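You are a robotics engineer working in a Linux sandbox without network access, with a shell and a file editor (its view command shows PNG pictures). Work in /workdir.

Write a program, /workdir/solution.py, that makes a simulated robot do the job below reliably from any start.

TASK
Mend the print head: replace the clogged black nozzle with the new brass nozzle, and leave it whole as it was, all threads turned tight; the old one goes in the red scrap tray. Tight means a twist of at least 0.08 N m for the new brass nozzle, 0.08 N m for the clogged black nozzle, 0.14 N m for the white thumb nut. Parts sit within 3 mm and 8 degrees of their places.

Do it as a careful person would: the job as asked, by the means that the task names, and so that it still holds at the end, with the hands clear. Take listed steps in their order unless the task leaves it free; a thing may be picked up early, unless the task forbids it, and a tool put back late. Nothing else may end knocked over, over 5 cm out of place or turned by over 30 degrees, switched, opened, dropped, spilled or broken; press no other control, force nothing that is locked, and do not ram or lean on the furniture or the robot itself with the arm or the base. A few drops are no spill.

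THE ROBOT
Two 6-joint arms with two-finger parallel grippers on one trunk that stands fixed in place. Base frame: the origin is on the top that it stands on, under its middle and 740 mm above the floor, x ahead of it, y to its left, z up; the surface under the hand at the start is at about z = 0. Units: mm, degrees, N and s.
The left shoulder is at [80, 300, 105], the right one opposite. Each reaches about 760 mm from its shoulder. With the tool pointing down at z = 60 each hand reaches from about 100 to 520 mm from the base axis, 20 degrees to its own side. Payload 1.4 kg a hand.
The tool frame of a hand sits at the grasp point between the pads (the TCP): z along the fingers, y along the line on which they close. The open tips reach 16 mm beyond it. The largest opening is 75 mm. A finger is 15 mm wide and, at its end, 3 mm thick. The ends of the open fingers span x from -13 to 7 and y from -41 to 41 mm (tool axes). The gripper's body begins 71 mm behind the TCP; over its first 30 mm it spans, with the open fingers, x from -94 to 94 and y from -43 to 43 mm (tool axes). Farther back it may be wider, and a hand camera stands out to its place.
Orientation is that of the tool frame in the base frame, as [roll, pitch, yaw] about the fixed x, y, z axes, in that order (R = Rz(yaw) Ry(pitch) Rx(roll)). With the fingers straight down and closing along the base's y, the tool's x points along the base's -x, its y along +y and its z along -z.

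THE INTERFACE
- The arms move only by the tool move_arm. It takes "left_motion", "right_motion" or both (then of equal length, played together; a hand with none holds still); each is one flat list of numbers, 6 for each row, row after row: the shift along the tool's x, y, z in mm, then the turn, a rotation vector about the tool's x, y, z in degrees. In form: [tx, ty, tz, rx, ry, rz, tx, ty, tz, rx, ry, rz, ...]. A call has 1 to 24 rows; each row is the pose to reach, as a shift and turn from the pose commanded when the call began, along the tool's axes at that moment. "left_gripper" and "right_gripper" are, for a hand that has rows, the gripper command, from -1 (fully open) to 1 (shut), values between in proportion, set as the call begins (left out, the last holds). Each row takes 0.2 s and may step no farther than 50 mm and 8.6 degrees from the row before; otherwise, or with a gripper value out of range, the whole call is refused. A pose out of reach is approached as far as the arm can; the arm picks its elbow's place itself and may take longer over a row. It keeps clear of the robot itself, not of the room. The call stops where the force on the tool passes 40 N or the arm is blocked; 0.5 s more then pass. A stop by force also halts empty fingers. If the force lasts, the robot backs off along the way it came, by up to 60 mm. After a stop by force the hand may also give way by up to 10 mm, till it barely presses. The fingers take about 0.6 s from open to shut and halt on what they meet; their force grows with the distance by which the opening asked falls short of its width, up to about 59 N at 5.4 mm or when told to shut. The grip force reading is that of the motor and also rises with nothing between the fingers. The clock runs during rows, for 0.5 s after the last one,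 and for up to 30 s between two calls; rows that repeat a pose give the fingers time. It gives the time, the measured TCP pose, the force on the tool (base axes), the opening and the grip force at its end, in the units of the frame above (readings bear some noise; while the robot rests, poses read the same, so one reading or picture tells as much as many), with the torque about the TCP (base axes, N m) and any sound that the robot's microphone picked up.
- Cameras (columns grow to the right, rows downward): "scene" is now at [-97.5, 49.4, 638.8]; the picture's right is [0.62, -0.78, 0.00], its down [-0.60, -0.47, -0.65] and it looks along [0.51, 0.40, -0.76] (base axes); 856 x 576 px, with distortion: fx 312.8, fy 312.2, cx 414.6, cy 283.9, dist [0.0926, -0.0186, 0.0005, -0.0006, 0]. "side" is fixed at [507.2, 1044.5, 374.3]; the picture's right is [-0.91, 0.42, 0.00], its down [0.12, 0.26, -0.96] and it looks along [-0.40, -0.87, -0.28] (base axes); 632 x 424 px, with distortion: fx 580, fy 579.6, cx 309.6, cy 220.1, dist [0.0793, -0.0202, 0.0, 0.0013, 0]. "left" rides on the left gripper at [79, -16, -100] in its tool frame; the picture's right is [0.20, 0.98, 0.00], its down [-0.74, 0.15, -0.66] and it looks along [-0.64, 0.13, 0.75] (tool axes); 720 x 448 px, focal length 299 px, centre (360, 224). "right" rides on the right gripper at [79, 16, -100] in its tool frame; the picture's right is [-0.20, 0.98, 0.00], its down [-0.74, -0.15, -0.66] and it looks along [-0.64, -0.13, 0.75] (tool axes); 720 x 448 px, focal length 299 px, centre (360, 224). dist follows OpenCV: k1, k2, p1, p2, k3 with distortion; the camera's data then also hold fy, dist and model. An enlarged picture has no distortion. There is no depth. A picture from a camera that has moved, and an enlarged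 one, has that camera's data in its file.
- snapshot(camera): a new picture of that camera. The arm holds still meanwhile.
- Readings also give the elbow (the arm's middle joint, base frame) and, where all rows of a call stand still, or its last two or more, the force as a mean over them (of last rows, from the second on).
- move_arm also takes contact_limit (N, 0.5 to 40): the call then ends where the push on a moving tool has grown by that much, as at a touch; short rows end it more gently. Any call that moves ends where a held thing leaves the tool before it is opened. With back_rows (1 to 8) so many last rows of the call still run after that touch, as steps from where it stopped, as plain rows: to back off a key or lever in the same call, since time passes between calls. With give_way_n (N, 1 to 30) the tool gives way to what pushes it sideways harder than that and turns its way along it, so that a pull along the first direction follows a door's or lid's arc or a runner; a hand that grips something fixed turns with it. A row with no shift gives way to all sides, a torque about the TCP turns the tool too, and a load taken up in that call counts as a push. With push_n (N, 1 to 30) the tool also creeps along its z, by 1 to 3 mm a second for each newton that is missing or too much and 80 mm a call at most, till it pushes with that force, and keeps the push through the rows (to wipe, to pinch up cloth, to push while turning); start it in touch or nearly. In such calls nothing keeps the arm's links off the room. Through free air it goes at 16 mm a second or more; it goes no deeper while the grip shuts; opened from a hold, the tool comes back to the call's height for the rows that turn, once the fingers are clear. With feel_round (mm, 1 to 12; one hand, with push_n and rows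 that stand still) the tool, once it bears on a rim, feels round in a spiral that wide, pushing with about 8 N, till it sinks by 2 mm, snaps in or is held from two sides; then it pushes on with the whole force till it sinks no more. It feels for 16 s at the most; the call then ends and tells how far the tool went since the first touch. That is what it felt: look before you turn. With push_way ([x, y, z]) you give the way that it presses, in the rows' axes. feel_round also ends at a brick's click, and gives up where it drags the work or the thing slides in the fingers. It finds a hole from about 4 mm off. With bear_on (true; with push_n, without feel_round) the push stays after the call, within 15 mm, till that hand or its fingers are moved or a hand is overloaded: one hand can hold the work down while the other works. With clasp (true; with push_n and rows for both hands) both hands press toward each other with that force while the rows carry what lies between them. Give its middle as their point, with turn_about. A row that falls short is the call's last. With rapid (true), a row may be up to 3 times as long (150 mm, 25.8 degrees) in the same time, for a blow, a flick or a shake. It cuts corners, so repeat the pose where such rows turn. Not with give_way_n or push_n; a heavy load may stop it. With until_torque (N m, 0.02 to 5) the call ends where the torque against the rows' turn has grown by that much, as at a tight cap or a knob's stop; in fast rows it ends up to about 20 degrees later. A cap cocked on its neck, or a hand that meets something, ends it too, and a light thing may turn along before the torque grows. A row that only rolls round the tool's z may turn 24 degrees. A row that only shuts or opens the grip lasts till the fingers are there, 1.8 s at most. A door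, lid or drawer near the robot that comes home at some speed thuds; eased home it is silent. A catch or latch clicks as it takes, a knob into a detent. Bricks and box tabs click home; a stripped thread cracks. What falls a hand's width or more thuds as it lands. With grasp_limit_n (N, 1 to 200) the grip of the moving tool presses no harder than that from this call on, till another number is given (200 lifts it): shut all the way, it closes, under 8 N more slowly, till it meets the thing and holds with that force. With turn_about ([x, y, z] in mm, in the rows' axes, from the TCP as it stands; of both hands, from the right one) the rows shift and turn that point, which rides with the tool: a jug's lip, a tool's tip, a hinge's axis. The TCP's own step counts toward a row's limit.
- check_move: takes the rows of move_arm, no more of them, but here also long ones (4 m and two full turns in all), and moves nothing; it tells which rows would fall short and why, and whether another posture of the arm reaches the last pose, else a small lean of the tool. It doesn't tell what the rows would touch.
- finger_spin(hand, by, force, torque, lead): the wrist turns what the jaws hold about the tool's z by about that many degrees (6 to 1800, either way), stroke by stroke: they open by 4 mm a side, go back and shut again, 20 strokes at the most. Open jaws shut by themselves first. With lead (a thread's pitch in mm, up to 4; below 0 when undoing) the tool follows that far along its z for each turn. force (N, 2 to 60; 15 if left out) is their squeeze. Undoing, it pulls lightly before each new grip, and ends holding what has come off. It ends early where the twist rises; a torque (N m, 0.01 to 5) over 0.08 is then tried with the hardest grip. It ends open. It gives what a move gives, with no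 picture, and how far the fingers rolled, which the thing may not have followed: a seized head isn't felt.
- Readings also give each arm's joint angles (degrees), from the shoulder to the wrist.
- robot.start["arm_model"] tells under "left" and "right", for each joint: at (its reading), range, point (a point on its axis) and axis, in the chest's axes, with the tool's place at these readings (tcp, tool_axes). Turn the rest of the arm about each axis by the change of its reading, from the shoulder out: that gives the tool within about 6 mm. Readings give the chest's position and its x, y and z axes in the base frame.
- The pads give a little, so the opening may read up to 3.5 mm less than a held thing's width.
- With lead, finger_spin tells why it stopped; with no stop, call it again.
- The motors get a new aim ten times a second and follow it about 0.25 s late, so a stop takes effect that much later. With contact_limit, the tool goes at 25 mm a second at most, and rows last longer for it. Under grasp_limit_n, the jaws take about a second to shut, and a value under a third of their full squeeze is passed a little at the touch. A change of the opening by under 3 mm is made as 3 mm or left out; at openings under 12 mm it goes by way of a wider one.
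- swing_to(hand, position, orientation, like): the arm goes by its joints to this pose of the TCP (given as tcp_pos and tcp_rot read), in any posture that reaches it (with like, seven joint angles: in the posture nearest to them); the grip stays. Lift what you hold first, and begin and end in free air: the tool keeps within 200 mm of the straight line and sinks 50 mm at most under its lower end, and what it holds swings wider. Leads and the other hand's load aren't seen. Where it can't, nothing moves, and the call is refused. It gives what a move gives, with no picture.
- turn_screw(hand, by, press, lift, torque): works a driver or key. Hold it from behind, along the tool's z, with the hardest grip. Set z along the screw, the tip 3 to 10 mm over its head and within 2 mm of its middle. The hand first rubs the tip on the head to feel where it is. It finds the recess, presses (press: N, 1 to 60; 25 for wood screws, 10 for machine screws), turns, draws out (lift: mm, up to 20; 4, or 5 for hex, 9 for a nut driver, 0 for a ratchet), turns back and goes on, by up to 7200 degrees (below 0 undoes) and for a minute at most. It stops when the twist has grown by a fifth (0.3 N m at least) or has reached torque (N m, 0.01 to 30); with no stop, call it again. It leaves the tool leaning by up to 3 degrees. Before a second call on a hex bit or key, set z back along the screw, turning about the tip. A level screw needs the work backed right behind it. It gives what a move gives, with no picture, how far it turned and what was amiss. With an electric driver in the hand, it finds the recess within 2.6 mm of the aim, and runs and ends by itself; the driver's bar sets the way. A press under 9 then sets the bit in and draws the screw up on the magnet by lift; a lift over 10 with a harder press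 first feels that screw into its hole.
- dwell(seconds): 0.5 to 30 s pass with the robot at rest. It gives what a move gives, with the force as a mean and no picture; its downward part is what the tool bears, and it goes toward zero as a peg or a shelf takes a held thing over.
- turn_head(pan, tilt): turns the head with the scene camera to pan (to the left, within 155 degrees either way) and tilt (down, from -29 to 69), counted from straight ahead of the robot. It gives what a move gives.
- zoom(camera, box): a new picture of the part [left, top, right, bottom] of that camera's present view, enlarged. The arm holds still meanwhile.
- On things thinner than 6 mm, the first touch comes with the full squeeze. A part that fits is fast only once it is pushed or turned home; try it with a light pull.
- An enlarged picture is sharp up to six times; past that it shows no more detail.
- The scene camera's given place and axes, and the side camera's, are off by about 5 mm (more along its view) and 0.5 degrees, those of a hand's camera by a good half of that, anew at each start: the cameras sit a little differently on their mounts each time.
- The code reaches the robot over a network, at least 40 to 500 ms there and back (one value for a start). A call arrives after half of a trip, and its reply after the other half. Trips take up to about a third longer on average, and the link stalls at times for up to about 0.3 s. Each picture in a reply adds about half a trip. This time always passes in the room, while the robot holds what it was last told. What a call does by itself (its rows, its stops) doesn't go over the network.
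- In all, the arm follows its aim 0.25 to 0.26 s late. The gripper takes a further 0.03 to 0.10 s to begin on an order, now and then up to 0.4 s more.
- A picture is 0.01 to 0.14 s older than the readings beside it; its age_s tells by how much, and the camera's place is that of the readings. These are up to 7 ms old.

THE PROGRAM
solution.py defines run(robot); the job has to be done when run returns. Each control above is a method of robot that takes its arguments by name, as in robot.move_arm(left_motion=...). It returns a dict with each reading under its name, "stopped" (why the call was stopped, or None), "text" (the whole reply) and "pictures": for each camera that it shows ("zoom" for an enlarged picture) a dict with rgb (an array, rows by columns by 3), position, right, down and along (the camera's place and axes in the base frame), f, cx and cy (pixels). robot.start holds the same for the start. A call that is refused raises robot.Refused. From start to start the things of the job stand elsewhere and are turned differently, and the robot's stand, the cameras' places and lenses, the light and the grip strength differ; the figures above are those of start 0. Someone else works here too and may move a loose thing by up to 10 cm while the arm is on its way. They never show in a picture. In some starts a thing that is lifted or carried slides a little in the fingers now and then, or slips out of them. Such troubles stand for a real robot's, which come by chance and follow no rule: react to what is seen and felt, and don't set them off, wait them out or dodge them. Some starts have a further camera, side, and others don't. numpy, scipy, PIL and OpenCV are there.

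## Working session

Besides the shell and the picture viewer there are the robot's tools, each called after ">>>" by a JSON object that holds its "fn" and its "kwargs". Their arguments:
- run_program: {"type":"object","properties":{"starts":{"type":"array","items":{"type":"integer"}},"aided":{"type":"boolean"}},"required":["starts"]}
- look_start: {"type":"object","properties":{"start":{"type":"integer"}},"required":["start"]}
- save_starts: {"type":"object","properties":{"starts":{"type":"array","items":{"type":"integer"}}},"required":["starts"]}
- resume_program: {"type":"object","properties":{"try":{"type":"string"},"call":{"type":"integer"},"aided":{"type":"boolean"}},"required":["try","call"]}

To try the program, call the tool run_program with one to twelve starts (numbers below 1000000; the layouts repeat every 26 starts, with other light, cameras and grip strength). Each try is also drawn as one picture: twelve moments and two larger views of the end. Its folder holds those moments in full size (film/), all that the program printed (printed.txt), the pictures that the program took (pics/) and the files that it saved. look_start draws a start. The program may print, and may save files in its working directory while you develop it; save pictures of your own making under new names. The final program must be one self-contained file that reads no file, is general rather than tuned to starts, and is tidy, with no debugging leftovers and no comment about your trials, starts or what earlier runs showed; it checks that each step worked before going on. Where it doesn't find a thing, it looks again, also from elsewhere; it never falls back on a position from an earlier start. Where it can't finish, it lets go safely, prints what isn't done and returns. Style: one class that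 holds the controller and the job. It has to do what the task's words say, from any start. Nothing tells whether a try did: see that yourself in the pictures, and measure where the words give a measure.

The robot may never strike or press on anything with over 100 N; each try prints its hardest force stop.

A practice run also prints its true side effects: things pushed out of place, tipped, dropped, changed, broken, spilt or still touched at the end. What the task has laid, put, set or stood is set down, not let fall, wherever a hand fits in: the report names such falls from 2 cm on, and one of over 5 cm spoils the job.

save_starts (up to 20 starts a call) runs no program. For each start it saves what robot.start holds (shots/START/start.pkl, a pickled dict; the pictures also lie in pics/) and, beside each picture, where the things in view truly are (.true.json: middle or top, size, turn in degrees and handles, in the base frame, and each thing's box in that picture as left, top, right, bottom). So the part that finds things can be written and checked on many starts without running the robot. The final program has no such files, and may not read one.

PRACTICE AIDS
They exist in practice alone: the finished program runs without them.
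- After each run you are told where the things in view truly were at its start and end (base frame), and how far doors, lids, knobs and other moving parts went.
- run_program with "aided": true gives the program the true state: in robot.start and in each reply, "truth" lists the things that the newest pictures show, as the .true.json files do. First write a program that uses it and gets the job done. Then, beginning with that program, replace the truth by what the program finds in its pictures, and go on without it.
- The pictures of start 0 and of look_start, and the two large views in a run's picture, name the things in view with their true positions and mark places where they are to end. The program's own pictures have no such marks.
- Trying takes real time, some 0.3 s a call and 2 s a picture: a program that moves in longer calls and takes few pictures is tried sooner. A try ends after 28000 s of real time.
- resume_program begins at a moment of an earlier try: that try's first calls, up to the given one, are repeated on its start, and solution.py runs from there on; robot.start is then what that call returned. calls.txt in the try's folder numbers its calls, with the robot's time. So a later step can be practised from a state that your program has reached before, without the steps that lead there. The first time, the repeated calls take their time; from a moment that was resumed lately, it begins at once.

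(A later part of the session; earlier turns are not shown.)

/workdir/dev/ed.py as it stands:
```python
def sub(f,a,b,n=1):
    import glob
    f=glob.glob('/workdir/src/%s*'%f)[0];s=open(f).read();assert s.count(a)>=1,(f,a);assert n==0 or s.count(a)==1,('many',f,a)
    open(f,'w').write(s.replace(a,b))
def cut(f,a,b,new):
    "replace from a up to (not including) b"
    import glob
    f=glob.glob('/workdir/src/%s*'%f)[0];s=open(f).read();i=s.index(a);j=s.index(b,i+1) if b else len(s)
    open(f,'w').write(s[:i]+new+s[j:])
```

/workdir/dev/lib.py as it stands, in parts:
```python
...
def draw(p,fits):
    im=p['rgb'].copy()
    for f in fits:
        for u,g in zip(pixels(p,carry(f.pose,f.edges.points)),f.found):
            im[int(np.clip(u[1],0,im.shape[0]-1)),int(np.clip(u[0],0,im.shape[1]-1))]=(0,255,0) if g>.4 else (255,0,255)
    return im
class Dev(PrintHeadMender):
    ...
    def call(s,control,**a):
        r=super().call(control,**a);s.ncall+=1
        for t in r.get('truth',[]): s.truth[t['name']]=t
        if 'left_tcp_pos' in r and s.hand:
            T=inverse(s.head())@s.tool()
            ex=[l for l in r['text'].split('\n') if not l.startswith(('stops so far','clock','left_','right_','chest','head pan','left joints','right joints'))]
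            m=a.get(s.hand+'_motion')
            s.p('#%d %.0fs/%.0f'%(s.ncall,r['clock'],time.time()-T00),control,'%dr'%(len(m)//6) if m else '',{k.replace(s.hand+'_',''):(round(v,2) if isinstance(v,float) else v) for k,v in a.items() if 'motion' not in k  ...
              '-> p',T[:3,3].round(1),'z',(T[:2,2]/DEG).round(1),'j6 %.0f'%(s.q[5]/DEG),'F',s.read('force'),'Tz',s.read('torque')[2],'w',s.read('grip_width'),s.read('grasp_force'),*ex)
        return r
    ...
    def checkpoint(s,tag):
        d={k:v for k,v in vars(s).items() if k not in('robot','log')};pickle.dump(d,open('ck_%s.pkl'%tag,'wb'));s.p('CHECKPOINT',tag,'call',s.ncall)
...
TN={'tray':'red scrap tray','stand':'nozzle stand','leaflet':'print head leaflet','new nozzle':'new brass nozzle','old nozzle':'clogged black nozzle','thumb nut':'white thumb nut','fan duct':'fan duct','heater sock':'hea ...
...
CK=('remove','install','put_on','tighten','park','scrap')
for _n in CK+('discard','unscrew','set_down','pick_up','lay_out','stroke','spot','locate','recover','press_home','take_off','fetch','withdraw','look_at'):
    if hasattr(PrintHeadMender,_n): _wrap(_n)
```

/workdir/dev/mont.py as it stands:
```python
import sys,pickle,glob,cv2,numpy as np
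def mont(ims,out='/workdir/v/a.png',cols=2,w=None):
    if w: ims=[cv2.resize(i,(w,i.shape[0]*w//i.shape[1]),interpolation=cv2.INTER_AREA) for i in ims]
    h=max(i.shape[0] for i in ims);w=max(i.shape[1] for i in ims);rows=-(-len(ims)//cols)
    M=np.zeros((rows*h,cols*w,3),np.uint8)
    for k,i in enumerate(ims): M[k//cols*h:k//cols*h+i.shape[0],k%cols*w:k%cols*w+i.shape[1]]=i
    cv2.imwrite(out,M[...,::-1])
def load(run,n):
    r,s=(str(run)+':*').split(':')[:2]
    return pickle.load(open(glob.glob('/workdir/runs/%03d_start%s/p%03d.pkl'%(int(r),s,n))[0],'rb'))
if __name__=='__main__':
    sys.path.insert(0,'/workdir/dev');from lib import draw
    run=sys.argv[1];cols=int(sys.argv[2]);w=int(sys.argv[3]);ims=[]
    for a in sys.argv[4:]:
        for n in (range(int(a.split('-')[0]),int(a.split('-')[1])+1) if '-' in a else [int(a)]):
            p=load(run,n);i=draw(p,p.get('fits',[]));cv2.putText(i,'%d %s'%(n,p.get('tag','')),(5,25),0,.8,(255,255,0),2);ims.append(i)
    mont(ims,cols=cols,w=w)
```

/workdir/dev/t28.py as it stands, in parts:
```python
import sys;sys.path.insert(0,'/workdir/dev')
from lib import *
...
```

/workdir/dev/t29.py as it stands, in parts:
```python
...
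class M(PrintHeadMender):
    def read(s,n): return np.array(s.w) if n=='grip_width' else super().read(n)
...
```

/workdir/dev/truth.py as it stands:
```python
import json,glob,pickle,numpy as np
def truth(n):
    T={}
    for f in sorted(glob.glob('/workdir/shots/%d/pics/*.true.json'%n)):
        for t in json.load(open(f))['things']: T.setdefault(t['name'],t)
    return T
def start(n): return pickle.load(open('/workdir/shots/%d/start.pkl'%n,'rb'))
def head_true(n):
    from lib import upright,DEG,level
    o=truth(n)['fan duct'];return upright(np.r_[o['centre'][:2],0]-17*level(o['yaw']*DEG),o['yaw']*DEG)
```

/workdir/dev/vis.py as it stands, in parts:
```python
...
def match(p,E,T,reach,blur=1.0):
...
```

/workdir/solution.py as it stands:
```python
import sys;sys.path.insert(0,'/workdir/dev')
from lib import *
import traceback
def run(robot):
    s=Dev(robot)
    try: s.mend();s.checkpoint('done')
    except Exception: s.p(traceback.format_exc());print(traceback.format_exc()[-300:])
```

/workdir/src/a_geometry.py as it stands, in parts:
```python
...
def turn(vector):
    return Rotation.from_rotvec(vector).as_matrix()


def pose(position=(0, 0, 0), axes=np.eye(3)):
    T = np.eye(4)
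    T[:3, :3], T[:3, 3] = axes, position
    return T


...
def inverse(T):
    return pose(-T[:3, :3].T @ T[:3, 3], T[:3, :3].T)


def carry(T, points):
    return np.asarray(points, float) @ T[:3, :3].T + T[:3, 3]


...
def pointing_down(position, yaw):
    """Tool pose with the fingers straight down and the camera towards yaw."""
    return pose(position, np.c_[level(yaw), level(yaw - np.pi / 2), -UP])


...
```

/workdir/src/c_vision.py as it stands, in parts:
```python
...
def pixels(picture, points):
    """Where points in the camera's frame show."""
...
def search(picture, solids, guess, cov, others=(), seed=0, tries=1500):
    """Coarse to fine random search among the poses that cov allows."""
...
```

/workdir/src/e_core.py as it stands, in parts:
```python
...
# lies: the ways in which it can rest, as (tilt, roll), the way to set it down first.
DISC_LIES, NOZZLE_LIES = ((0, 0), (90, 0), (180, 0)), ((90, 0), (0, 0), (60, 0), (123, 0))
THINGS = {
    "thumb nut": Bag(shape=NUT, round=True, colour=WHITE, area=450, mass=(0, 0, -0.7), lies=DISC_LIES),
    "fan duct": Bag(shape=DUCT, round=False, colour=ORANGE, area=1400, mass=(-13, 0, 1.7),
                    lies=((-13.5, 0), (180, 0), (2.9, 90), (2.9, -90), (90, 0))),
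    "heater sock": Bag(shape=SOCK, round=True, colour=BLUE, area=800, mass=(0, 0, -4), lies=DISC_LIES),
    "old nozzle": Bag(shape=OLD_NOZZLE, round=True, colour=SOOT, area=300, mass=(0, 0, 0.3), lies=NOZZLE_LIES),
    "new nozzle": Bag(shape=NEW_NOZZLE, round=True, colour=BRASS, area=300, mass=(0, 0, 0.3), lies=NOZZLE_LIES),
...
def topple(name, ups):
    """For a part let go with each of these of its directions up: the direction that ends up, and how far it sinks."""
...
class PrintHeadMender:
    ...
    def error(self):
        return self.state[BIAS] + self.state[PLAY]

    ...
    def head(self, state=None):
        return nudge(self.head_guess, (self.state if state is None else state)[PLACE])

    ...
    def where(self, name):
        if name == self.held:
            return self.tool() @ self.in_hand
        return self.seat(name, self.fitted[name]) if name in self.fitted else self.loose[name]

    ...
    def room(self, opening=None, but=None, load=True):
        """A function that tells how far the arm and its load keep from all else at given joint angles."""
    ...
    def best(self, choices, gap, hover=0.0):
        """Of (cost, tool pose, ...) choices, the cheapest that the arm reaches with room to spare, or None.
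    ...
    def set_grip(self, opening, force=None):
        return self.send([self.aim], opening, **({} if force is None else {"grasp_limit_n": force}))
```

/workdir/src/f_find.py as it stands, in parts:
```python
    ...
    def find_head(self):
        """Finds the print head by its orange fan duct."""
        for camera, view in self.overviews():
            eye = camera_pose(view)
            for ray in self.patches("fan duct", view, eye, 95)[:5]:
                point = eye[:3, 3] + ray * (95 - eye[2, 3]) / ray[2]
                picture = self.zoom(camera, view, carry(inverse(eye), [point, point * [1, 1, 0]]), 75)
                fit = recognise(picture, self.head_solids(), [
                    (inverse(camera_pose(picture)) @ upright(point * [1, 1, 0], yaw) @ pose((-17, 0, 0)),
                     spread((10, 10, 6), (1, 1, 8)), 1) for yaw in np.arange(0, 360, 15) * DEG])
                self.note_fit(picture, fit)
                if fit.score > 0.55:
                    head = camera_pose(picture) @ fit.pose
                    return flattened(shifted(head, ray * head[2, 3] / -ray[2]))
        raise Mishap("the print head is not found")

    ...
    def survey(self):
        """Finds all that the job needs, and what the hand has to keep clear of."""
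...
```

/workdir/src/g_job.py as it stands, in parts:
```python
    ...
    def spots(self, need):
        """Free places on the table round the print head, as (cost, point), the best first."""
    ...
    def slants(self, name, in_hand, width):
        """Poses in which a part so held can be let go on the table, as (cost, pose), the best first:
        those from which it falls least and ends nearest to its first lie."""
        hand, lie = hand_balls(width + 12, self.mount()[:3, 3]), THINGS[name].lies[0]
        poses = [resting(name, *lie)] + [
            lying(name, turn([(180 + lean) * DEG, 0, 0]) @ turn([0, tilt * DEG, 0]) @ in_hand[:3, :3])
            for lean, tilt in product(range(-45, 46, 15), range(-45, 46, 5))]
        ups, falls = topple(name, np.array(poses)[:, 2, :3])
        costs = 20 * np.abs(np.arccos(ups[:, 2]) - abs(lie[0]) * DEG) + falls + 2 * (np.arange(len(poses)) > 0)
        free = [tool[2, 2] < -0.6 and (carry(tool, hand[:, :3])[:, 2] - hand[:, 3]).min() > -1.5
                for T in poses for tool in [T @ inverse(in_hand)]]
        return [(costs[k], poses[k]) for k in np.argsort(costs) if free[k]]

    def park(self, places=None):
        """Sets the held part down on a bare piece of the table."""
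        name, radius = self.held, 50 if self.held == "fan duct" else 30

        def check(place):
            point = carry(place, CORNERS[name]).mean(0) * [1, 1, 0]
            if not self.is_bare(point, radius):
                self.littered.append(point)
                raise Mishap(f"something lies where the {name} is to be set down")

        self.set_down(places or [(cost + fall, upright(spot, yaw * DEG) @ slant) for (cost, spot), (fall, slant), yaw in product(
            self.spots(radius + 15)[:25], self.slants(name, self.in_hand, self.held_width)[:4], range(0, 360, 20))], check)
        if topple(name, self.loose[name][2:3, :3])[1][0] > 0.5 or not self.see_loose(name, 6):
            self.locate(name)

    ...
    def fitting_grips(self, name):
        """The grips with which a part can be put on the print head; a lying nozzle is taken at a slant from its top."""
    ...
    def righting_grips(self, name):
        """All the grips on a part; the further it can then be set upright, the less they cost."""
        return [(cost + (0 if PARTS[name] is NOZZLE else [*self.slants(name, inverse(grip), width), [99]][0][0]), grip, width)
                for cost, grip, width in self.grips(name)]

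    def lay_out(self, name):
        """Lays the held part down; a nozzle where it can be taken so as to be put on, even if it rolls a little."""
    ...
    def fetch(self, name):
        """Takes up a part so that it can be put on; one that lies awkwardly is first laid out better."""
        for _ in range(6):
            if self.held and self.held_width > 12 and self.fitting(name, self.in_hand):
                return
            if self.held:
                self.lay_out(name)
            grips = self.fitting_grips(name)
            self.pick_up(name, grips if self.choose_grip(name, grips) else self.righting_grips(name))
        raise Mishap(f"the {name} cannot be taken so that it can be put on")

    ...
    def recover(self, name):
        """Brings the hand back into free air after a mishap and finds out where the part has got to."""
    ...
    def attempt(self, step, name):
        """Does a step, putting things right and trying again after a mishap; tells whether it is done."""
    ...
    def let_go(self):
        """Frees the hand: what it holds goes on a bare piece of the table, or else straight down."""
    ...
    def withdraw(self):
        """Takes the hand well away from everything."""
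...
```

```bash
cd /workdir && python3 - <<'E'
import sys;sys.path.insert(0,'/workdir/dev')
from ed import *
sub('e_','''DISC_LIES, NOZZLE_LIES = ((0, 0), (90, 0), (180, 0)), ((90, 0), (0, 0), (60, 0), (123, 0))''','''NOZZLE_LIES = (90, 0), (0, 0), (60, 0), (123, 0)''')
sub('e_','''mass=(0, 0, -0.7), lies=DISC_LIES),''','''mass=(0, 0, -0.7),
                     lies=((0, 0), (90, 0), (180, 0), (40, 0))),''')
sub('e_','''mass=(0, 0, -4), lies=DISC_LIES),''','''mass=(0, 0, -4),
                       lies=((0, 0), (90, 0), (180, 0))),''')
sub('g_','''        ups, falls = topple(name, np.array(poses)[:, 2, :3])
        costs = 20 * np.abs(np.arccos(ups[:, 2]) - abs(lie[0]) * DEG) + falls + 2 * (np.arange(len(poses)) > 0)
''','''        ups = np.array(poses)[:, 2, :3]
        ends, falls = topple(name, ups)
        costs = 20 * np.abs(np.arccos(ends[:, 2]) - abs(lie[0]) * DEG) + 8 * np.linalg.norm(ends - ups, axis=1) + falls
        costs[1:] += 2
''')
sub('g_','''        return [(cost + (0 if PARTS[name] is NOZZLE else [*self.slants(name, inverse(grip), width), [99]][0][0]), grip, width)
                for cost, grip, width in self.grips(name)]
''','''        if PARTS[name] is NOZZLE:
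            return self.grips(name)
        return [(cost / 4 + fall, grip, width) for cost, grip, width in self.grips(name)
                for fall, _ in self.slants(name, inverse(grip), width)[:1]]
''')
sub('g_','''            if self.held:
                self.lay_out(name)
            grips = self.fitting_grips(name)''','''            if self.held:
                self.shunned.append(self.q + self.error())
                self.lay_out(name)
            grips = self.fitting_grips(name)''')
sub('g_','self.slants(name, self.in_hand, self.held_width)[:4]','self.slants(name, self.in_hand, self.held_width)[:6]')
E
(timeout 500 python3 dev/t29.py 4 19 > /tmp/o1 2>&1 &) ; timeout 550 python3 dev/t29.py 0 24 > /tmp/o2 2>&1; sleep 30; cat /tmp/o1 /tmp/o2 | grep -v "13.5, 0" | cut -c1-230
```

```text
4 thumb nut (90, 0) OK pick(t24 l0 w36) put(t-40 l0) fall 2->0 pick(t0 l0 w36) 27s
4 thumb nut (180, 0) OK pick(t39 l0 w36) put(t-45 l0) pick(t-34 l0 w36) put(t45 l0) fall 1->0 pick(t0 l0 w36) 55s
4 heater sock (90, 0) OK pick(t33 l-29 w42) put(t-49 l0) pick(t0 l0 w42) 5s
4 heater sock (180, 0) OK pick(t40 l0 w42) put(t-45 l0) fall 1->90 pick(t-34 l0 w42) put(t45 l0) fall 2->0 pick(t0 l0 w42) 8s
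4 fan duct (2.9, 90) OK pick(t0 l0 w30) put(t13 l-44) fall 9->13 pick(t13 l0 w48) 16s
4 fan duct (2.9, -90) OK pick(t0 l0 w30) put(t-13 l-44) fall 9->13 pick(t13 l0 w48) 13s
4 fan duct (180, 0) OK pick(t-11 l0 w48) put(t-10 l0) fall 1->180 pick(t0 l0 w48) put(t0 l0) pick(t40 l0 w48) put(t-40 l0) fall 1->90 pick(t-38 l0 w48) put(t45 l0) fall 3->14 pick(t13 l0 w48) 22s
4 fan duct (90, 0) OK pick(t0 l0 w30) put(t0 l29) fall 13->6 pick(t6 l0 w48) 10s
19 thumb nut (90, 0) OK pick(t-29 l0 w36) put(t45 l0) fall 1->0 pick(t0 l0 w36) 21s
19 thumb nut (180, 0) OK pick(t-39 l0 w36) put(t43 l15) pick(t4 l0 w36) put(t45 l0) fall 1->40 pick(t-4 l0 w36) put(t-40 l0) pick(t-3 l-3 w36) 78s
19 heater sock (90, 0) OK pick(t19 l14 w42) put(t19 l15) pick(t-4 l14 w42) put(t45 l0) fall 5->0 pick(t0 l0 w42) 17s
19 heater sock (180, 0) OK pick(t40 l0 w42) put(t-45 l0) fall 1->89 pick(t-34 l0 w42) put(t45 l0) fall 2->0 pick(t0 l0 w42) 11s
19 fan duct (2.9, 90) OK pick(t0 l0 w30) put(t-13 l45) fall 9->13 pick(t-13 l0 w48) 18s
19 fan duct (2.9, -90) OK pick(t0 l0 w30) put(t-13 l-45) fall 9->13 pick(t-13 l0 w48) 24s
19 fan duct (180, 0) OK pick(t0 l0 w48) put(t0 l0) pick(t-39 l0 w48) put(t45 l0) pick(t-35 l0 w48) put(t45 l0) fall 7->13 pick(t13 l0 w48) 29s
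19 fan duct (90, 0) OK pick(t-37 l0 w48) put(t45 l0) fall 3->14 pick(t13 l0 w48) 4s
0 thumb nut (90, 0) OK pick(t-14 l-14 w36) put(t45 l0) fall 2->0 pick(t0 l0 w36) 30s
0 thumb nut (180, 0) OK pick(t40 l0 w36) put(t-45 l0) pick(t-33 l14 w36) put(t45 l0) fall 1->0 pick(t0 l0 w36) 54s
0 heater sock (90, 0) OK pick(t33 l-29 w42) put(t-49 l0) pick(t0 l0 w42) 4s
0 heater sock (180, 0) OK pick(t40 l0 w42) put(t-45 l0) fall 1->90 pick(t-33 l14 w42) put(t45 l0) fall 2->0 pick(t0 l0 w42) 7s
0 fan duct (2.9, 90) OK pick(t10 l0 w30) put(t20 l-44) fall 9->13 pick(t13 l0 w48) 27s
0 fan duct (2.9, -90) OK pick(t0 l0 w30) put(t13 l45) fall 9->13 pick(t13 l0 w48) 14s
0 fan duct (180, 0) OK pick(t40 l0 w48) put(t-45 l0) fall 39->13 pick(t-1 l0 w48) 4s
0 fan duct (90, 0) OK pick(t0 l0 w30) put(t0 l29) fall 13->6 pick(t-5 l0 w48) 20s
24 thumb nut (90, 0) OK pick(t34 l0 w36) put(t-40 l0) fall 1->0 pick(t0 l0 w36) 10s
/workdir/dev/t29.py:25: RuntimeWarning: invalid value encountered in arccos
  s.loose[name]=pose(T[:3,3]*[1,1,0]+UP*lying(name,R)[2,3],R);s.out.append('fall %.0f->%.0f'%(f[0],np.arccos(R[2,2])/DEG))
24 thumb nut (180, 0) OK pick(t40 l0 w36) put(t-45 l0) pick(t-29 l-14 w36) put(t45 l0) fall 2->nan pick(t0 l0 w36) 55s
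24 heater sock (90, 0) OK pick(t38 l14 w42) put(t-45 l0) fall 1->0 pick(t0 l0 w42) 5s
24 heater sock (180, 0) OK pick(t40 l0 w42) put(t-45 l0) fall 1->90 pick(t-28 l-14 w42) put(t44 l0) fall 3->0 pick(t0 l0 w42) 11s
24 fan duct (2.9, 90) OK pick(t10 l0 w30) put(t20 l-45) fall 9->13 pick(t13 l0 w48) 20s
24 fan duct (2.9, -90) OK pick(t0 l0 w30) put(t-13 l-45) fall 9->13 pick(t-13 l0 w48) put(t-13 l0) pick(t13 l0 w48) 15s
24 fan duct (180, 0) OK pick(t-38 l0 w48) put(t45 l0) pick(t-24 l0 w48) put(t-29 l0) pick(t-29 l0 w48) put(t45 l0) fall 7->13 pick(t13 l0 w48) 45s
24 fan duct (90, 0) OK pick(t0 l0 w30) put(t0 l29) fall 13->6 pick(t-5 l0 w48) 31s
```

```bash
cd /workdir && cat > dev/exp_drop.py <<'E'
import sys;sys.path.insert(0,'/workdir/dev')
from lib import *
import traceback
def cmp(s,name):
    t=s.truth.get(TN[name]);T=s.loose.get(name)
    if T is None or t is None: return s.p('  CMP',name,'none',t and (t['centre'],t['tilt']))
    s.p('  CMP',name,'est',carry(T,CORNERS[name].min(0)/2+CORNERS[name].max(0)/2).round(),'tilt %.0f'%(np.arccos(np.clip(T[2,2],-1,1))/DEG),'up',T[2,:3].round(2),'true',t['centre'],t['tilt'])
def run(robot):
    s=Dev(robot);rng=np.random.default_rng(int(abs(robot.start['left_tcp_pos'][0]*1000+robot.start['left_force'][0]*77)))
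    try:
        s.survey()
        for n in ("thumb nut","fan duct","heater sock"): s.attempt(s.remove,n)
        s.checkpoint('bare')
        for name in ("fan duct","thumb nut","heater sock")*2:
            s.p('==== DROP',name);s.shunned=[]
            try:
                s.fetch(name)
                ch=[]
                for c,p in s.spots(22):
                    l=carry(inverse(s.head()),p)
                    if abs(l[0]-15)<130 and -70<l[1]<110:
                        for k in range(4):
                            ch.append((rng.random()*30,pointing_down(p+UP*rng.uniform(70,120),rng.random()*7)@pose(axes=turn(np.r_[rng.uniform(-35,35,2)*DEG,0]))))
                g=s.room();c=s.best(ch,lambda q:g(q)-15);s.go(c[1])
                s.loose[name]=s.where(name);s.held=None;s.set_grip(60);s.call('dwell',seconds=2)
                def back(n):
                    if not s.held: cmp(s,n)
                    s.fetch(n);s.p('  FETCHED',n);s.park();cmp(s,n)
                back.__name__='back'
                for k in range(4):
                    try:
                        s.recover(name);back(name);s.p('==== OK',name,k);print('ok',name,k);break
                    except s.troubles as e:
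                        s.p('!! drop',repr(e));cmp(s,name);s.shunned.append(s.q+s.error())
                        if 'not found' in str(e): print('LOST',name);s.loose.pop(name,None);break
                else: print('FAILED',name);s.let_go()
            except (*s.troubles,KeyError) as e: s.p('!! setup',repr(e));print('setup',name,e);s.let_go()
        s.withdraw()
    except Exception: s.p(traceback.format_exc());print(traceback.format_exc()[-300:])
E
cp dev/exp_drop.py solution.py; python3 - <<'E'
import sys;sys.path.insert(0,'/workdir/dev')
from ed import *
import re
s=open('/workdir/dev/lib.py').read()
s=s.replace("'withdraw','look_at')","'withdraw','look_at')")
open('/workdir/dev/lib.py','w').write(s)
E
```

```text
(no output)
```

>>> {"fn": "run_program", "kwargs": {"starts": [0,5,15,16,20,24,4,8], "aided": true}}

```text
start 0: the program ran to its end; ended at 1191 s after 688 calls; force stops 0; side effects: none; picture: runs/036_start0/film.png
truly, at the start (base frame, mm): fan duct middle [146.0, 175.0, 90.0], turned -135.0 degrees; new brass nozzle middle [185.0, 87.0, 9.0], turned 135.0 degrees; heater sock middle [158.0, 187.0, 80.0], turned -135.0 degrees; white thumb nut middle [128.0, 158.0, 105.0], turned -135.0 degrees; clogged black nozzle middle [158.0, 187.0, 86.0], turned -135.0 degrees; red scrap tray inside top [322.0, 431.0, 4.0], turned -124.0 degrees; red scrap tray middle [322.0, 431.0, 14.0], turned -124.0 degrees; print head leaflet middle [356.0, 17.0, 133.0], turned -126.0 degrees; brass brush middle [52.0, -505.0, 9.0], turned -123.0 degrees
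truly, at the end (base frame, mm): fan duct middle [270.0, 299.0, 5.0], turned -76.0 degrees; new brass nozzle middle [146.0, 84.0, 9.0], turned 2.0 degrees; heater sock middle [270.0, 188.0, 14.0], turned -113.0 degrees; white thumb nut middle [241.0, 131.0, 7.0], turned 29.0 degrees; clogged black nozzle middle [158.0, 187.0, 86.0], turned -135.0 degrees; red scrap tray inside top [322.0, 431.0, 4.0], turned -124.0 degrees; print head leaflet middle [359.0, 14.0, 133.0], turned -125.0 degrees; red scrap tray middle [322.0, 431.0, 14.0], turned -124.0 degrees; nozzle stand middle [-7.0, 114.0, 9.0], turned -159.0 degrees; brass brush middle [52.0, -505.0, 9.0], turned -123.0 degrees
FAILED fan duct
ok thumb nut 0
ok heater sock 1
ok fan duct 0
ok thumb nut 3
ok heater sock 1

start 5: the program ran to its end; ended at 1126 s after 650 calls; force stops 0; side effects: none; picture: runs/036_start5/film.png
truly, at the start (base frame, mm): fan duct middle [320.0, -349.0, 90.0], turned -45.0 degrees; new brass nozzle middle [255.0, -415.0, 9.0], turned 68.0 degrees; heater sock middle [308.0, -337.0, 80.0], turned -45.0 degrees; white thumb nut middle [337.0, -367.0, 105.0], turned -45.0 degrees; clogged black nozzle middle [308.0, -337.0, 86.0], turned -45.0 degrees; red scrap tray inside top [61.0, -116.0, 4.0], turned -50.0 degrees; print head leaflet middle [553.0, -216.0, 133.0], turned -49.0 degrees; mug middle [180.0, 363.0, 48.0], turned 155.0 degrees; nozzle stand middle [365.0, -559.0, 9.0], turned -13.0 degrees; red scrap tray middle [61.0, -116.0, 14.0], turned -50.0 degrees
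truly, at the end (base frame, mm): 
ok fan duct 0
ok thumb nut 0
ok heater sock 1
ok fan duct 0
ok thumb nut 0
ok heater sock 2

start 15: the program ran to its end; ended at 1491 s after 914 calls; force stops 0; side effects: none; picture: runs/036_start15/film.png
truly, at the start (base frame, mm): fan duct middle [287.0, 317.0, 90.0], turned -135.0 degrees; new brass nozzle middle [380.0, 271.0, 9.0], turned -79.0 degrees; heater sock middle [299.0, 329.0, 80.0], turned -135.0 degrees; white thumb nut middle [269.0, 299.0, 105.0], turned -135.0 degrees; clogged black nozzle middle [299.0, 329.0, 86.0], turned -135.0 degrees; red scrap tray inside top [492.0, 474.0, 4.0], turned -155.0 degrees; print head leaflet middle [545.0, 162.0, 133.0], turned -133.0 degrees; brass brush middle [194.0, -363.0, 9.0], turned -123.0 degrees; red scrap tray middle [492.0, 474.0, 14.0], turned -155.0 degrees; nozzle stand middle [131.0, 178.0, 9.0], turned -165.0 degrees
truly, at the end (base frame, mm): fan duct middle [277.0, 467.0, 5.0], turned -59.0 degrees; new brass nozzle middle [390.0, 273.0, 9.0], turned 10.0 degrees; heater sock middle [301.0, 185.0, 14.0], turned -167.0 degrees; white thumb nut middle [343.0, 230.0, 7.0], turned -72.0 degrees; clogged black nozzle middle [299.0, 329.0, 86.0], turned -135.0 degrees; red scrap tray inside top [492.0, 475.0, 4.0], turned -155.0 degrees; nozzle stand middle [131.0, 178.0, 9.0], turned -165.0 degrees; brass brush middle [194.0, -363.0, 9.0], turned -123.0 degrees; print head leaflet middle [545.0, 162.0, 133.0], turned -133.0 degrees; red scrap tray middle [492.0, 475.0, 14.0], turned -155.0 degrees
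ok fan duct 1
ok thumb nut 3
ok heater sock 2
ok fan duct 0
ok thumb nut 0
ok heater sock 1

start 16: the program ran to its end; ended at 878 s after 424 calls; force stops 0; side effects: none; picture: runs/036_start16/film.png
truly, at the start (base frame, mm): fan duct middle [287.0, 317.0, 90.0], turned -135.0 degrees; new brass nozzle middle [131.0, 157.0, 9.0], turned -157.0 degrees; heater sock middle [299.0, 329.0, 80.0], turned -135.0 degrees; white thumb nut middle [269.0, 299.0, 105.0], turned -135.0 degrees; red scrap tray inside top [475.0, 547.0, 4.0], turned -105.0 degrees; print head leaflet middle [525.0, 193.0, 133.0], turned -127.0 degrees; brass brush middle [194.0, -363.0, 9.0], turned -123.0 degrees; nozzle stand middle [221.0, 200.0, 9.0], turned -170.0 degrees; red scrap tray middle [475.0, 547.0, 14.0], turned -105.0 degrees
truly, at the end (base frame, mm): fan duct middle [273.0, 469.0, 5.0], turned 120.0 degrees; new brass nozzle middle [131.0, 157.0, 9.0], turned -157.0 degrees; heater sock middle [416.0, 327.0, 14.0], turned -62.0 degrees; white thumb nut middle [486.0, 471.0, 11.0], turned 69.0 degrees; clogged black nozzle middle [299.0, 329.0, 86.0], turned -135.0 degrees; red scrap tray inside top [475.0, 547.0, 4.0], turned -104.0 degrees; print head leaflet middle [525.0, 193.0, 133.0], turned -127.0 degrees; nozzle stand middle [221.0, 200.0, 9.0], turned -170.0 degrees; brass brush middle [194.0, -363.0, 9.0], turned -123.0 degrees; red scrap tray middle [475.0, 547.0, 14.0], turned -104.0 degrees
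ok fan duct 0
FAILED thumb nut
setup heater sock the heater sock is no longer where it was
ok fan duct 0
setup thumb nut the thumb nut is no longer where it was
setup heater sock the heater sock is no longer where it was

start 20: the program ran to its end; ended at 1198 s after 585 calls; force stops 0; side effects: none; picture: runs/036_start20/film.png
truly, at the start (base frame, mm): fan duct middle [284.0, -314.0, 90.0], turned -45.0 degrees; new brass nozzle middle [310.0, -257.0, 9.0], turned 138.0 degrees; heater sock middle [272.0, -302.0, 80.0], turned -45.0 degrees; white thumb nut middle [302.0, -332.0, 105.0], turned -45.0 degrees; clogged black nozzle middle [272.0, -302.0, 86.0], turned -45.0 degrees; red scrap tray inside top [167.0, -146.0, 4.0], turned -18.0 degrees; nozzle stand middle [394.0, -364.0, 9.0], turned -47.0 degrees; mug middle [144.0, 399.0, 48.0], turned 155.0 degrees; red scrap tray middle [167.0, -146.0, 14.0], turned -18.0 degrees; print head leaflet middle [513.0, -157.0, 133.0], turned -51.0 degrees
truly, at the end (base frame, mm): 
ok fan duct 0
ok thumb nut 0
ok heater sock 1
ok fan duct 0
ok thumb nut 1
ok heater sock 0

start 24: the program ran to its end; ended at 634 s after 302 calls; force stops 1, the hardest at 43 N; side effects: none; picture: runs/036_start24/film.png
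truly, at the start (base frame, mm): fan duct middle [420.0, 249.0, 90.0], turned 45.0 degrees; new brass nozzle middle [452.0, 409.0, 9.0], turned -117.0 degrees; heater sock middle [408.0, 237.0, 80.0], turned 45.0 degrees; white thumb nut middle [438.0, 267.0, 105.0], turned 44.0 degrees; clogged black nozzle middle [408.0, 237.0, 86.0], turned 45.0 degrees; red scrap tray inside top [191.0, 38.0, 4.0], turned 28.0 degrees; nozzle stand middle [543.0, 358.0, 9.0], turned 9.0 degrees; print head leaflet middle [333.0, 492.0, 133.0], turned 46.0 degrees; red scrap tray middle [191.0, 38.0, 14.0], turned 28.0 degrees
truly, at the end (base frame, mm): fan duct middle [354.0, 122.0, 5.0], turned -41.0 degrees; new brass nozzle middle [452.0, 409.0, 9.0], turned -117.0 degrees; heater sock middle [283.0, 251.0, 14.0], turned -161.0 degrees; white thumb nut middle [321.0, 119.0, 12.0], turned 133.0 degrees; clogged black nozzle middle [408.0, 237.0, 86.0], turned 45.0 degrees; red scrap tray inside top [191.0, 38.0, 4.0], turned 28.0 degrees; red scrap tray middle [191.0, 38.0, 14.0], turned 28.0 degrees
setup fan duct the fan duct slipped out of the fingers
LOST thumb nut
setup heater sock the arm was stopped on its way
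setup fan duct the arm was stopped on its way
setup thumb nut 'thumb nut'
setup heater sock the arm was stopped on its way

start 4: the program ran to its end; ended at 616 s after 358 calls; force stops 0; side effects: none; picture: runs/036_start4/film.png
truly, at the start (base frame, mm): fan duct middle [129.0, 77.0, 90.0], turned -90.0 degrees; new brass nozzle middle [90.0, -44.0, 9.0], turned 47.0 degrees; heater sock middle [129.0, 94.0, 80.0], turned -90.0 degrees; white thumb nut middle [129.0, 52.0, 105.0], turned -90.0 degrees; clogged black nozzle middle [129.0, 94.0, 86.0], turned -90.0 degrees; red scrap tray inside top [222.0, 408.0, 4.0], turned -58.0 degrees; red scrap tray middle [222.0, 408.0, 14.0], turned -58.0 degrees; brass brush middle [544.0, -470.0, 9.0], turned -78.0 degrees; print head leaflet middle [429.0, 39.0, 133.0], turned -83.0 degrees; nozzle stand middle [178.0, -138.0, 9.0], turned -91.0 degrees
truly, at the end (base frame, mm): fan duct middle [201.0, 75.0, 7.0], turned -39.0 degrees; new brass nozzle middle [90.0, -44.0, 9.0], turned 47.0 degrees; heater sock middle [230.0, 154.0, 14.0], turned 82.0 degrees; white thumb nut middle [233.0, 92.0, 7.0], turned 26.0 degrees; clogged black nozzle middle [129.0, 94.0, 86.0], turned -90.0 degrees; red scrap tray inside top [222.0, 408.0, 4.0], turned -58.0 degrees; print head leaflet middle [429.0, 39.0, 133.0], turned -83.0 degrees; brass brush middle [544.0, -470.0, 9.0], turned -78.0 degrees; red scrap tray middle [222.0, 408.0, 14.0], turned -58.0 degrees; nozzle stand middle [178.0, -138.0, 9.0], turned -91.0 degrees
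setup fan duct the fan duct slipped out of the fingers
setup thumb nut the thumb nut is no longer where it was
ok heater sock 1
setup fan duct the fan duct is no longer where it was
setup thumb nut the thumb nut is no longer where it was
ok heater sock 0

start 8: the program ran to its end; ended at 1496 s after 841 calls; force stops 0; side effects: none; picture: runs/036_start8/film.png
truly, at the start (base frame, mm): fan duct middle [320.0, -349.0, 90.0], turned -45.0 degrees; new brass nozzle middle [489.0, -458.0, 9.0], turned -27.0 degrees; heater sock middle [308.0, -337.0, 80.0], turned -45.0 degrees; white thumb nut middle [337.0, -367.0, 105.0], turned -45.0 degrees; clogged black nozzle middle [308.0, -337.0, 86.0], turned -45.0 degrees; red scrap tray inside top [140.0, -173.0, 4.0], turned -43.0 degrees; print head leaflet middle [510.0, -196.0, 133.0], turned -51.0 degrees; mug middle [180.0, 363.0, 48.0], turned 155.0 degrees; nozzle stand middle [412.0, -530.0, 9.0], turned -55.0 degrees; red scrap tray middle [140.0, -173.0, 14.0], turned -43.0 degrees
truly, at the end (base frame, mm): fan duct middle [313.0, -201.0, 5.0], turned 20.0 degrees; new brass nozzle middle [489.0, -458.0, 9.0], turned -27.0 degrees; heater sock middle [368.0, -258.0, 14.0], turned 44.0 degrees; white thumb nut middle [269.0, -487.0, 7.0], turned 24.0 degrees; clogged black nozzle middle [308.0, -337.0, 86.0], turned -45.0 degrees; red scrap tray inside top [140.0, -173.0, 4.0], turned -43.0 degrees; print head leaflet middle [512.0, -194.0, 133.0], turned -51.0 degrees; mug middle [180.0, 363.0, 48.0], turned 155.0 degrees; red scrap tray middle [140.0, -173.0, 14.0], turned -43.0 degrees; nozzle stand middle [412.0, -530.0, 9.0], turned -55.0 degrees
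ok fan duct 0
ok thumb nut 0
ok heater sock 2
ok fan duct 0
FAILED thumb nut
ok heater sock 2
```

```bash
cd /workdir; cat > dev/sd <<'E'
#!/usr/bin/env python3
"summary of drop logs"
import sys,glob,re
for d in sorted(glob.glob('/workdir/runs/%s*'%sys.argv[1]),key=lambda d:int(d.split('start')[-1])):
    L=open(d+'/log.txt').read().split('\n');o=[];t='';on=False;pic=''
    print('\n##',d.split('/')[-1],end='')
    for l in L:
        m=re.match(r'#(\d+) (\d+)s',l)
        if m:
            t=m.group(1)
            if on and 'stopped' in l and 'changed' not in l: print(' [STOP#%s %s]'%(t,l.split('):')[-1][:40]),end='')
        m=re.match(r'\s+pic (\d+) (\w+) score ([\d.]+)',l)
        if m: pic='%s:%s'%(m.group(1),m.group(3))
        if l.startswith('==== DROP'): on=True;print('\n',l[10:],end=': ')
        if not on: continue
        if l.startswith('  CMP'):
            m=re.search(r'tilt (\d+) .*\] ([\d.]+)$',l)
            print(' {%s t%s/%s}'%(pic,m.group(1),m.group(2)) if m else ' {none %s}'%l.split('none')[-1],end='')
        if l.startswith('!!') and 'recover' not in l: print(' !!#%s@%s %s'%(t,pic,l.split("('",1)[-1][:-2].replace('the ','')),end='')
        if l.startswith('>> ') and l.split()[1] in('lay_out','look_at','pick_up'): print({'lay_out':' LAY','look_at':'.','pick_up':' P'}[l.split()[1]],end='')
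        if l.startswith('==== OK'): print(' OK',end='')
print()
E
chmod +x dev/sd; dev/sd 036 | cut -c1-900
```

```text
## 036_start0
 fan duct:  P {71:0.76 t13/13} P !!#181@71:0.76 there is no room to grip fan duct {71:0.76 t13/13} {72:0.76 t13/13} P !!#185@72:0.76 there is no room to grip fan duct {72:0.76 t13/13} {73:0.76 t13/13} P !!#188@73:0.76 there is no room to grip fan duct {73:0.76 t13/13} {74:0.76 t13/13} P !!#191@74:0.76 there is no room to grip fan duct {74:0.76 t13/13}
 thumb nut:  P {82:0.81 t180/46} P LAY P {98:0.80 t0/0} OK
 heater sock:  P.. {108:0.67 t90/90} P LAY P !!#351@125:0.35 heater sock does not come down on place meant for it {none  ([308.0, 228.0, 14.0], 0)} {128:0.84 t0/0} OK
 fan duct:  P LAY P {144:0.75 t180/180} P LAY P LAY P {168:0.71 t14/13} OK
 thumb nut:  P {178:0.84 t180/180} P !!#514@180:0.20 thumb nut is no longer where it was {180:0.20 t180/180}. {183:0.87 t180/180} P !!#527@185:0.22 thumb nut is no longer where it was {185:0.22 t180/180}. {188:0.87 t180/180} P LAY !!#556@196:0.51 thumb nut does not come down on place meant for it {none  ([242.0, 134.0, 25.0], 114)} LAY P {210:0.78 t0/0} OK
 heater sock:  P {216:0.85 t90/90} P !!#630@222:0.74 fingers do not get round heater sock {222:0.74 t90/90} {223:0.86 t90/90} P LAY P [STOP#674  the held thing left the tool; the comma] {241:0.82 t0/0} OK
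## 036_start4
 fan duct:  P [STOP#191  the held thing left the tool; the comma] !!#191@67:0.67 fan duct slipped out of fingers
 thumb nut:  P !!#195@68:0.00 thumb nut is no longer where it was
 heater sock:  P {74:0.76 t180/179} P [STOP#228  the held thing left the tool; the comma] LAY P LAY P !!#292@97:0.36 heater sock does not come down on place meant for it {none  ([230.0, 154.0, 14.0], 0)} {100:0.82 t0/0} OK
 fan duct:  P !!#308@101:0.12 fan duct is no longer where it was
 thumb nut:  P !!#313@102:0.00 thumb nut is no longer where it was
 heater sock:  P {108:0.90 t0/0} P {116:0.85 t0/0} OK
## 036_start5
 fan duct:  P {75:0.90 t13/13} P {83:0.78 t14/13} OK
 thumb nut:  P {89:0.86 t180/180} P LAY P {104:0.80 t0/0} OK
 heater sock:  P [STOP#291  the held thing left the tool; the comma] {111:0.79 t180/171} P [STOP#312  the held thing left the tool; the comma] LAY P LAY P [STOP#357  the held thing left the tool; the comma] !!#371@134:0.32 heater sock does not come down on place meant for it {none  ([367.0, -257.0, 14.0], 1)} {137:0.80 t0/0} OK
 fan duct:  P {143:0.85 t180/180} P LAY P {161:0.78 t14/13} OK
 thumb nut:  P. {174:0.88 t0/180} P {182:0.45 t0/177} OK
 heater sock:  P [STOP#520  the held thing left the tool; the comma] {188:0.77 t90/0} P [STOP#539  the held thing left the tool; the comma] LAY !!#543@193:0.23 something lies where heater sock is to be set down {none  ([369.0, -252.0, 14.0], 0)} LAY P [STOP#569  the held thing left the tool; the comma] LAY P [STOP#596  the held thing left the tool; the comma] LAY P !!#636@222:0.39 heater sock does not come down on place meant for it {none  ([369.0, -252.0, 14.0], 0)} {225:0.85 t0/0} OK
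## 036_start8
 fan duct:  P..... {92:0.84 t180/180} P LAY P LAY P LAY P {126:0.78 t13/13} OK
 thumb nut:  P {136:0.86 t180/180} P LAY P {158:0.83 t0/0} OK
 heater sock:  P {164:0.85 t90/90} P LAY P [STOP#468  the held thing left the tool; the comma] !!#483@181:0.35 heater sock does not come down on place meant for it {none  ([372.0, -259.0, 14.0], 1)} !!#496@183:0.34 heater sock does not come down on place meant for it {none  ([371.0, -255.0, 14.0], 1)} {186:0.77 t0/0} OK
 fan duct:  P. {194:0.88 t13/13} P {203:0.78 t14/13} OK
 thumb nut:  P {213:0.64 t90/90} P LAY !!#608@221:0.69 thumb nut does not come down on place meant for it {none  ([282.0, -477.0, 21.0], 37)} LAY P LAY. P !!#647@237:0.66 there is no room to grip thumb nut {237:0.66 t90/45}. {247:0.72 t147/45} P !!#670@248:0.08 thumb nut is no longer where it was {248:0.08 t147/45}... {272:0.67 t69/45} P !!#699@272:0.67 there is no room to grip thumb nut {272:0.67 t69/45}
 heater sock:  P. {280:0.74 t90/90} P LAY P LAY !!#766@291:0.42 something lies where heater sock is to be set down {none  ([293.0, -470.0, 54.0], 95)} LAY P [STOP#792  the held thing left the tool; the comma] LAY !!#807@303:0.40 heater sock does not come down on place meant for it {none  ([371.0, -252.0, 14.0], 0)} LAY P [STOP#827  the held thing left the tool; the comma] {313:0.81 t0/0} OK
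## 036_start15
 fan duct:  P {79:0.81 t180/180} P LAY P LAY P LAY P [STOP#304  the held thing left the tool; the comma] !!#304@118:0.67 fan duct slipped out of fingers {118:0.67 t14/13} {119:0.87 t13/13} P {126:0.78 t14/13} OK
 thumb nut:  P {134:0.84 t180/180} P LAY. P !!#396@154:0.29 thumb nut is no longer where it was {154:0.29 t90/90}.... {174:0.61 t90/90} P !!#433@175:0.12 thumb nut is no longer where it was {175:0.12 t90/90}. {185:0.68 t135/90} P !!#442@185:0.68 there is no room to grip thumb nut {185:0.68 t135/90}... {197:0.73 t90/90} P LAY P LAY P {229:0.74 t0/0} OK
 heater sock:  P [STOP#578  the held thing left the tool; the comma] {238:0.81 t180/180} P LAY P !!#623@250:0.18 heater sock is not seen in fingers {none  ([299.0, 180.0, 54.0], 90)} LAY P [STOP#646  the held thing left the tool; the comma] !!#660@260:0.28 heater sock does not come down on place meant for it {none  ([301.0, 186.0, 14.0], 179)} {263:0.70 t0/180} OK
 fan duct:  P. {274:0.82 t24/13} P {284:0.72 t14/13} OK
 thumb nut:  P... {309:0.86 t180/0} P LAY P LAY P {335:0.78 t0/0} OK
 heater sock:  P {341:0.90 t0/0} P !!#898@348:0.35 heater sock does not come down on place meant for it {none  ([301.0, 188.0, 14.0], 0)} [STOP#899  the held thing left the tool; the comma] {351:0.80 t0/0} OK
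## 036_start16
 fan duct:  P {71:0.83 t13/13} P {80:0.75 t14/13} OK
 thumb nut:  P... {102:0.80 t90/90} P !!#256@103:0.31 thumb nut is no longer where it was {103:0.31 t90/90}..... {137:0.73 t90/90} P !!#312@138:0.14 thumb nut is no longer where it was {138:0.14 t90/90} {139:0.60 t90/90} P !!#319@140:0.08 thumb nut is no longer where it was {140:0.08 t90/90}...... {160:0.69 t90/90} P !!#357@161:0.12 thumb nut is no longer where it was {161:0.12 t90/90}
 heater sock:  P !!#363@162:0.02 heater sock is no longer where it was
 fan duct:  P {168:0.85 t13/13} P {178:0.76 t14/13} OK
 thumb nut:  P !!#414@179:0.10 thumb nut is no longer where it was
 heater sock:  P !!#420@180:0.01 heater sock is no longer where it was
## 036_start20
 fan duct:  P {72:0.86 t5/3} P LAY P {88:0.77 t14/13} OK
 thumb nut:  P... {114:0.92 t0/0} P {123:0.78 t0/0} OK
 heater sock:  P {129:0.63 t90/90} P [STOP#341  the held thing left the tool; the comma] LAY [STOP#348  the arm was blocked (hand on something ] P !!#382@145:0.32 heater sock does not come down on place meant for it {none  ([377.0, -261.0, 14.0], 178)} {148:0.68 t0/180} OK
 fan duct:  P. {155:0.84 t13/13} P {163:0.74 t14/13} OK
 thumb nut:  P. {176:0.68 t0/180} P !!#477@180:0.34 thumb nut is no longer where it was {180:0.34 t0/180} {182:0.63 t0/180} P LAY P {199:0.44 t0/180} OK
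 heater sock:  P {205:0.87 t0/180} P {216:0.82 t0/180} OK
## 036_start24
 fan duct:  P [STOP#191  the held thing left the tool; the comma] !!#191@74:0.72 fan duct slipped out of fingers
 thumb nut:  P {82:0.70 t40/142} P !!#210@82:0.70 there is no room to grip thumb nut {82:0.70 t40/142} {84:0.71 t40/142} P !!#221@85:0.00 thumb nut is no longer where it was {85:0.00 t40/142}. {93:0.66 t90/142} P !!#236@93:0.66 no free way for arm is found {93:0.66 t90/142}... [STOP#261  the force on the tool passed its limit ]. [STOP#263  the arm was blocked; the commanded pose].......................... !!#292@107:0.19 thumb nut is not found {107:0.19 t90/142}
 heater sock:  P !!#294@107:0.19 arm was stopped on its way
 fan duct:  P !!#297@107:0.19 arm was stopped on its way
 thumb nut:  !!#298@107:0.19 thumb nut
 heater sock:  P !!#301@107:0.19 arm was stopped on its way
```

```bash
cd /workdir && cat > dev/mm.py <<'E'
"mm.py cols width [raw] RUN:START:ID ... (crops round the fit)"
import sys;sys.path.insert(0,'/workdir/dev')
from lib import *
from mont import load,mont
cols=int(sys.argv[1]);w=int(sys.argv[2]);ims=[];raw='raw' in sys.argv
for a in sys.argv[3:]:
    if a=='raw': continue
    r,s,n=a.split(':');p=load(r+':'+s,int(n));i=p['rgb'].copy() if raw else draw(p,p['fits'])
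    H,W=i.shape[:2];c=np.array([W/2,H/2]);h=H/2
    if p['fits'] and len(p['fits'][0].edges.points):
        u=pixels(p,carry(p['fits'][0].pose,p['fits'][0].edges.points));h=min(H/2,np.ptp(u,axis=0).max()*.8);c=np.clip(u.mean(0),h,[W-h,H-h])
    i=cv2.resize(i[int(c[1]-h):int(c[1]+h),int(c[0]-h):int(c[0]+h)],(w,w),interpolation=cv2.INTER_CUBIC)
    cv2.putText(i,'%s:%s %.2f'%(s,n,p['fits'][0].score if p['fits'] else 0),(5,18),0,.55,(255,255,0),1);ims.append(i)
mont(ims,cols=cols)
E
python3 dev/mm.py 5 290 36:5:174 36:15:309 36:20:176 36:20:182 36:0:82 36:24:82 36:8:237 36:5:89 36:20:114 36:0:178 36:5:188 36:15:263 36:20:148 36:20:205 36:4:74
```

```text
(no output)
```

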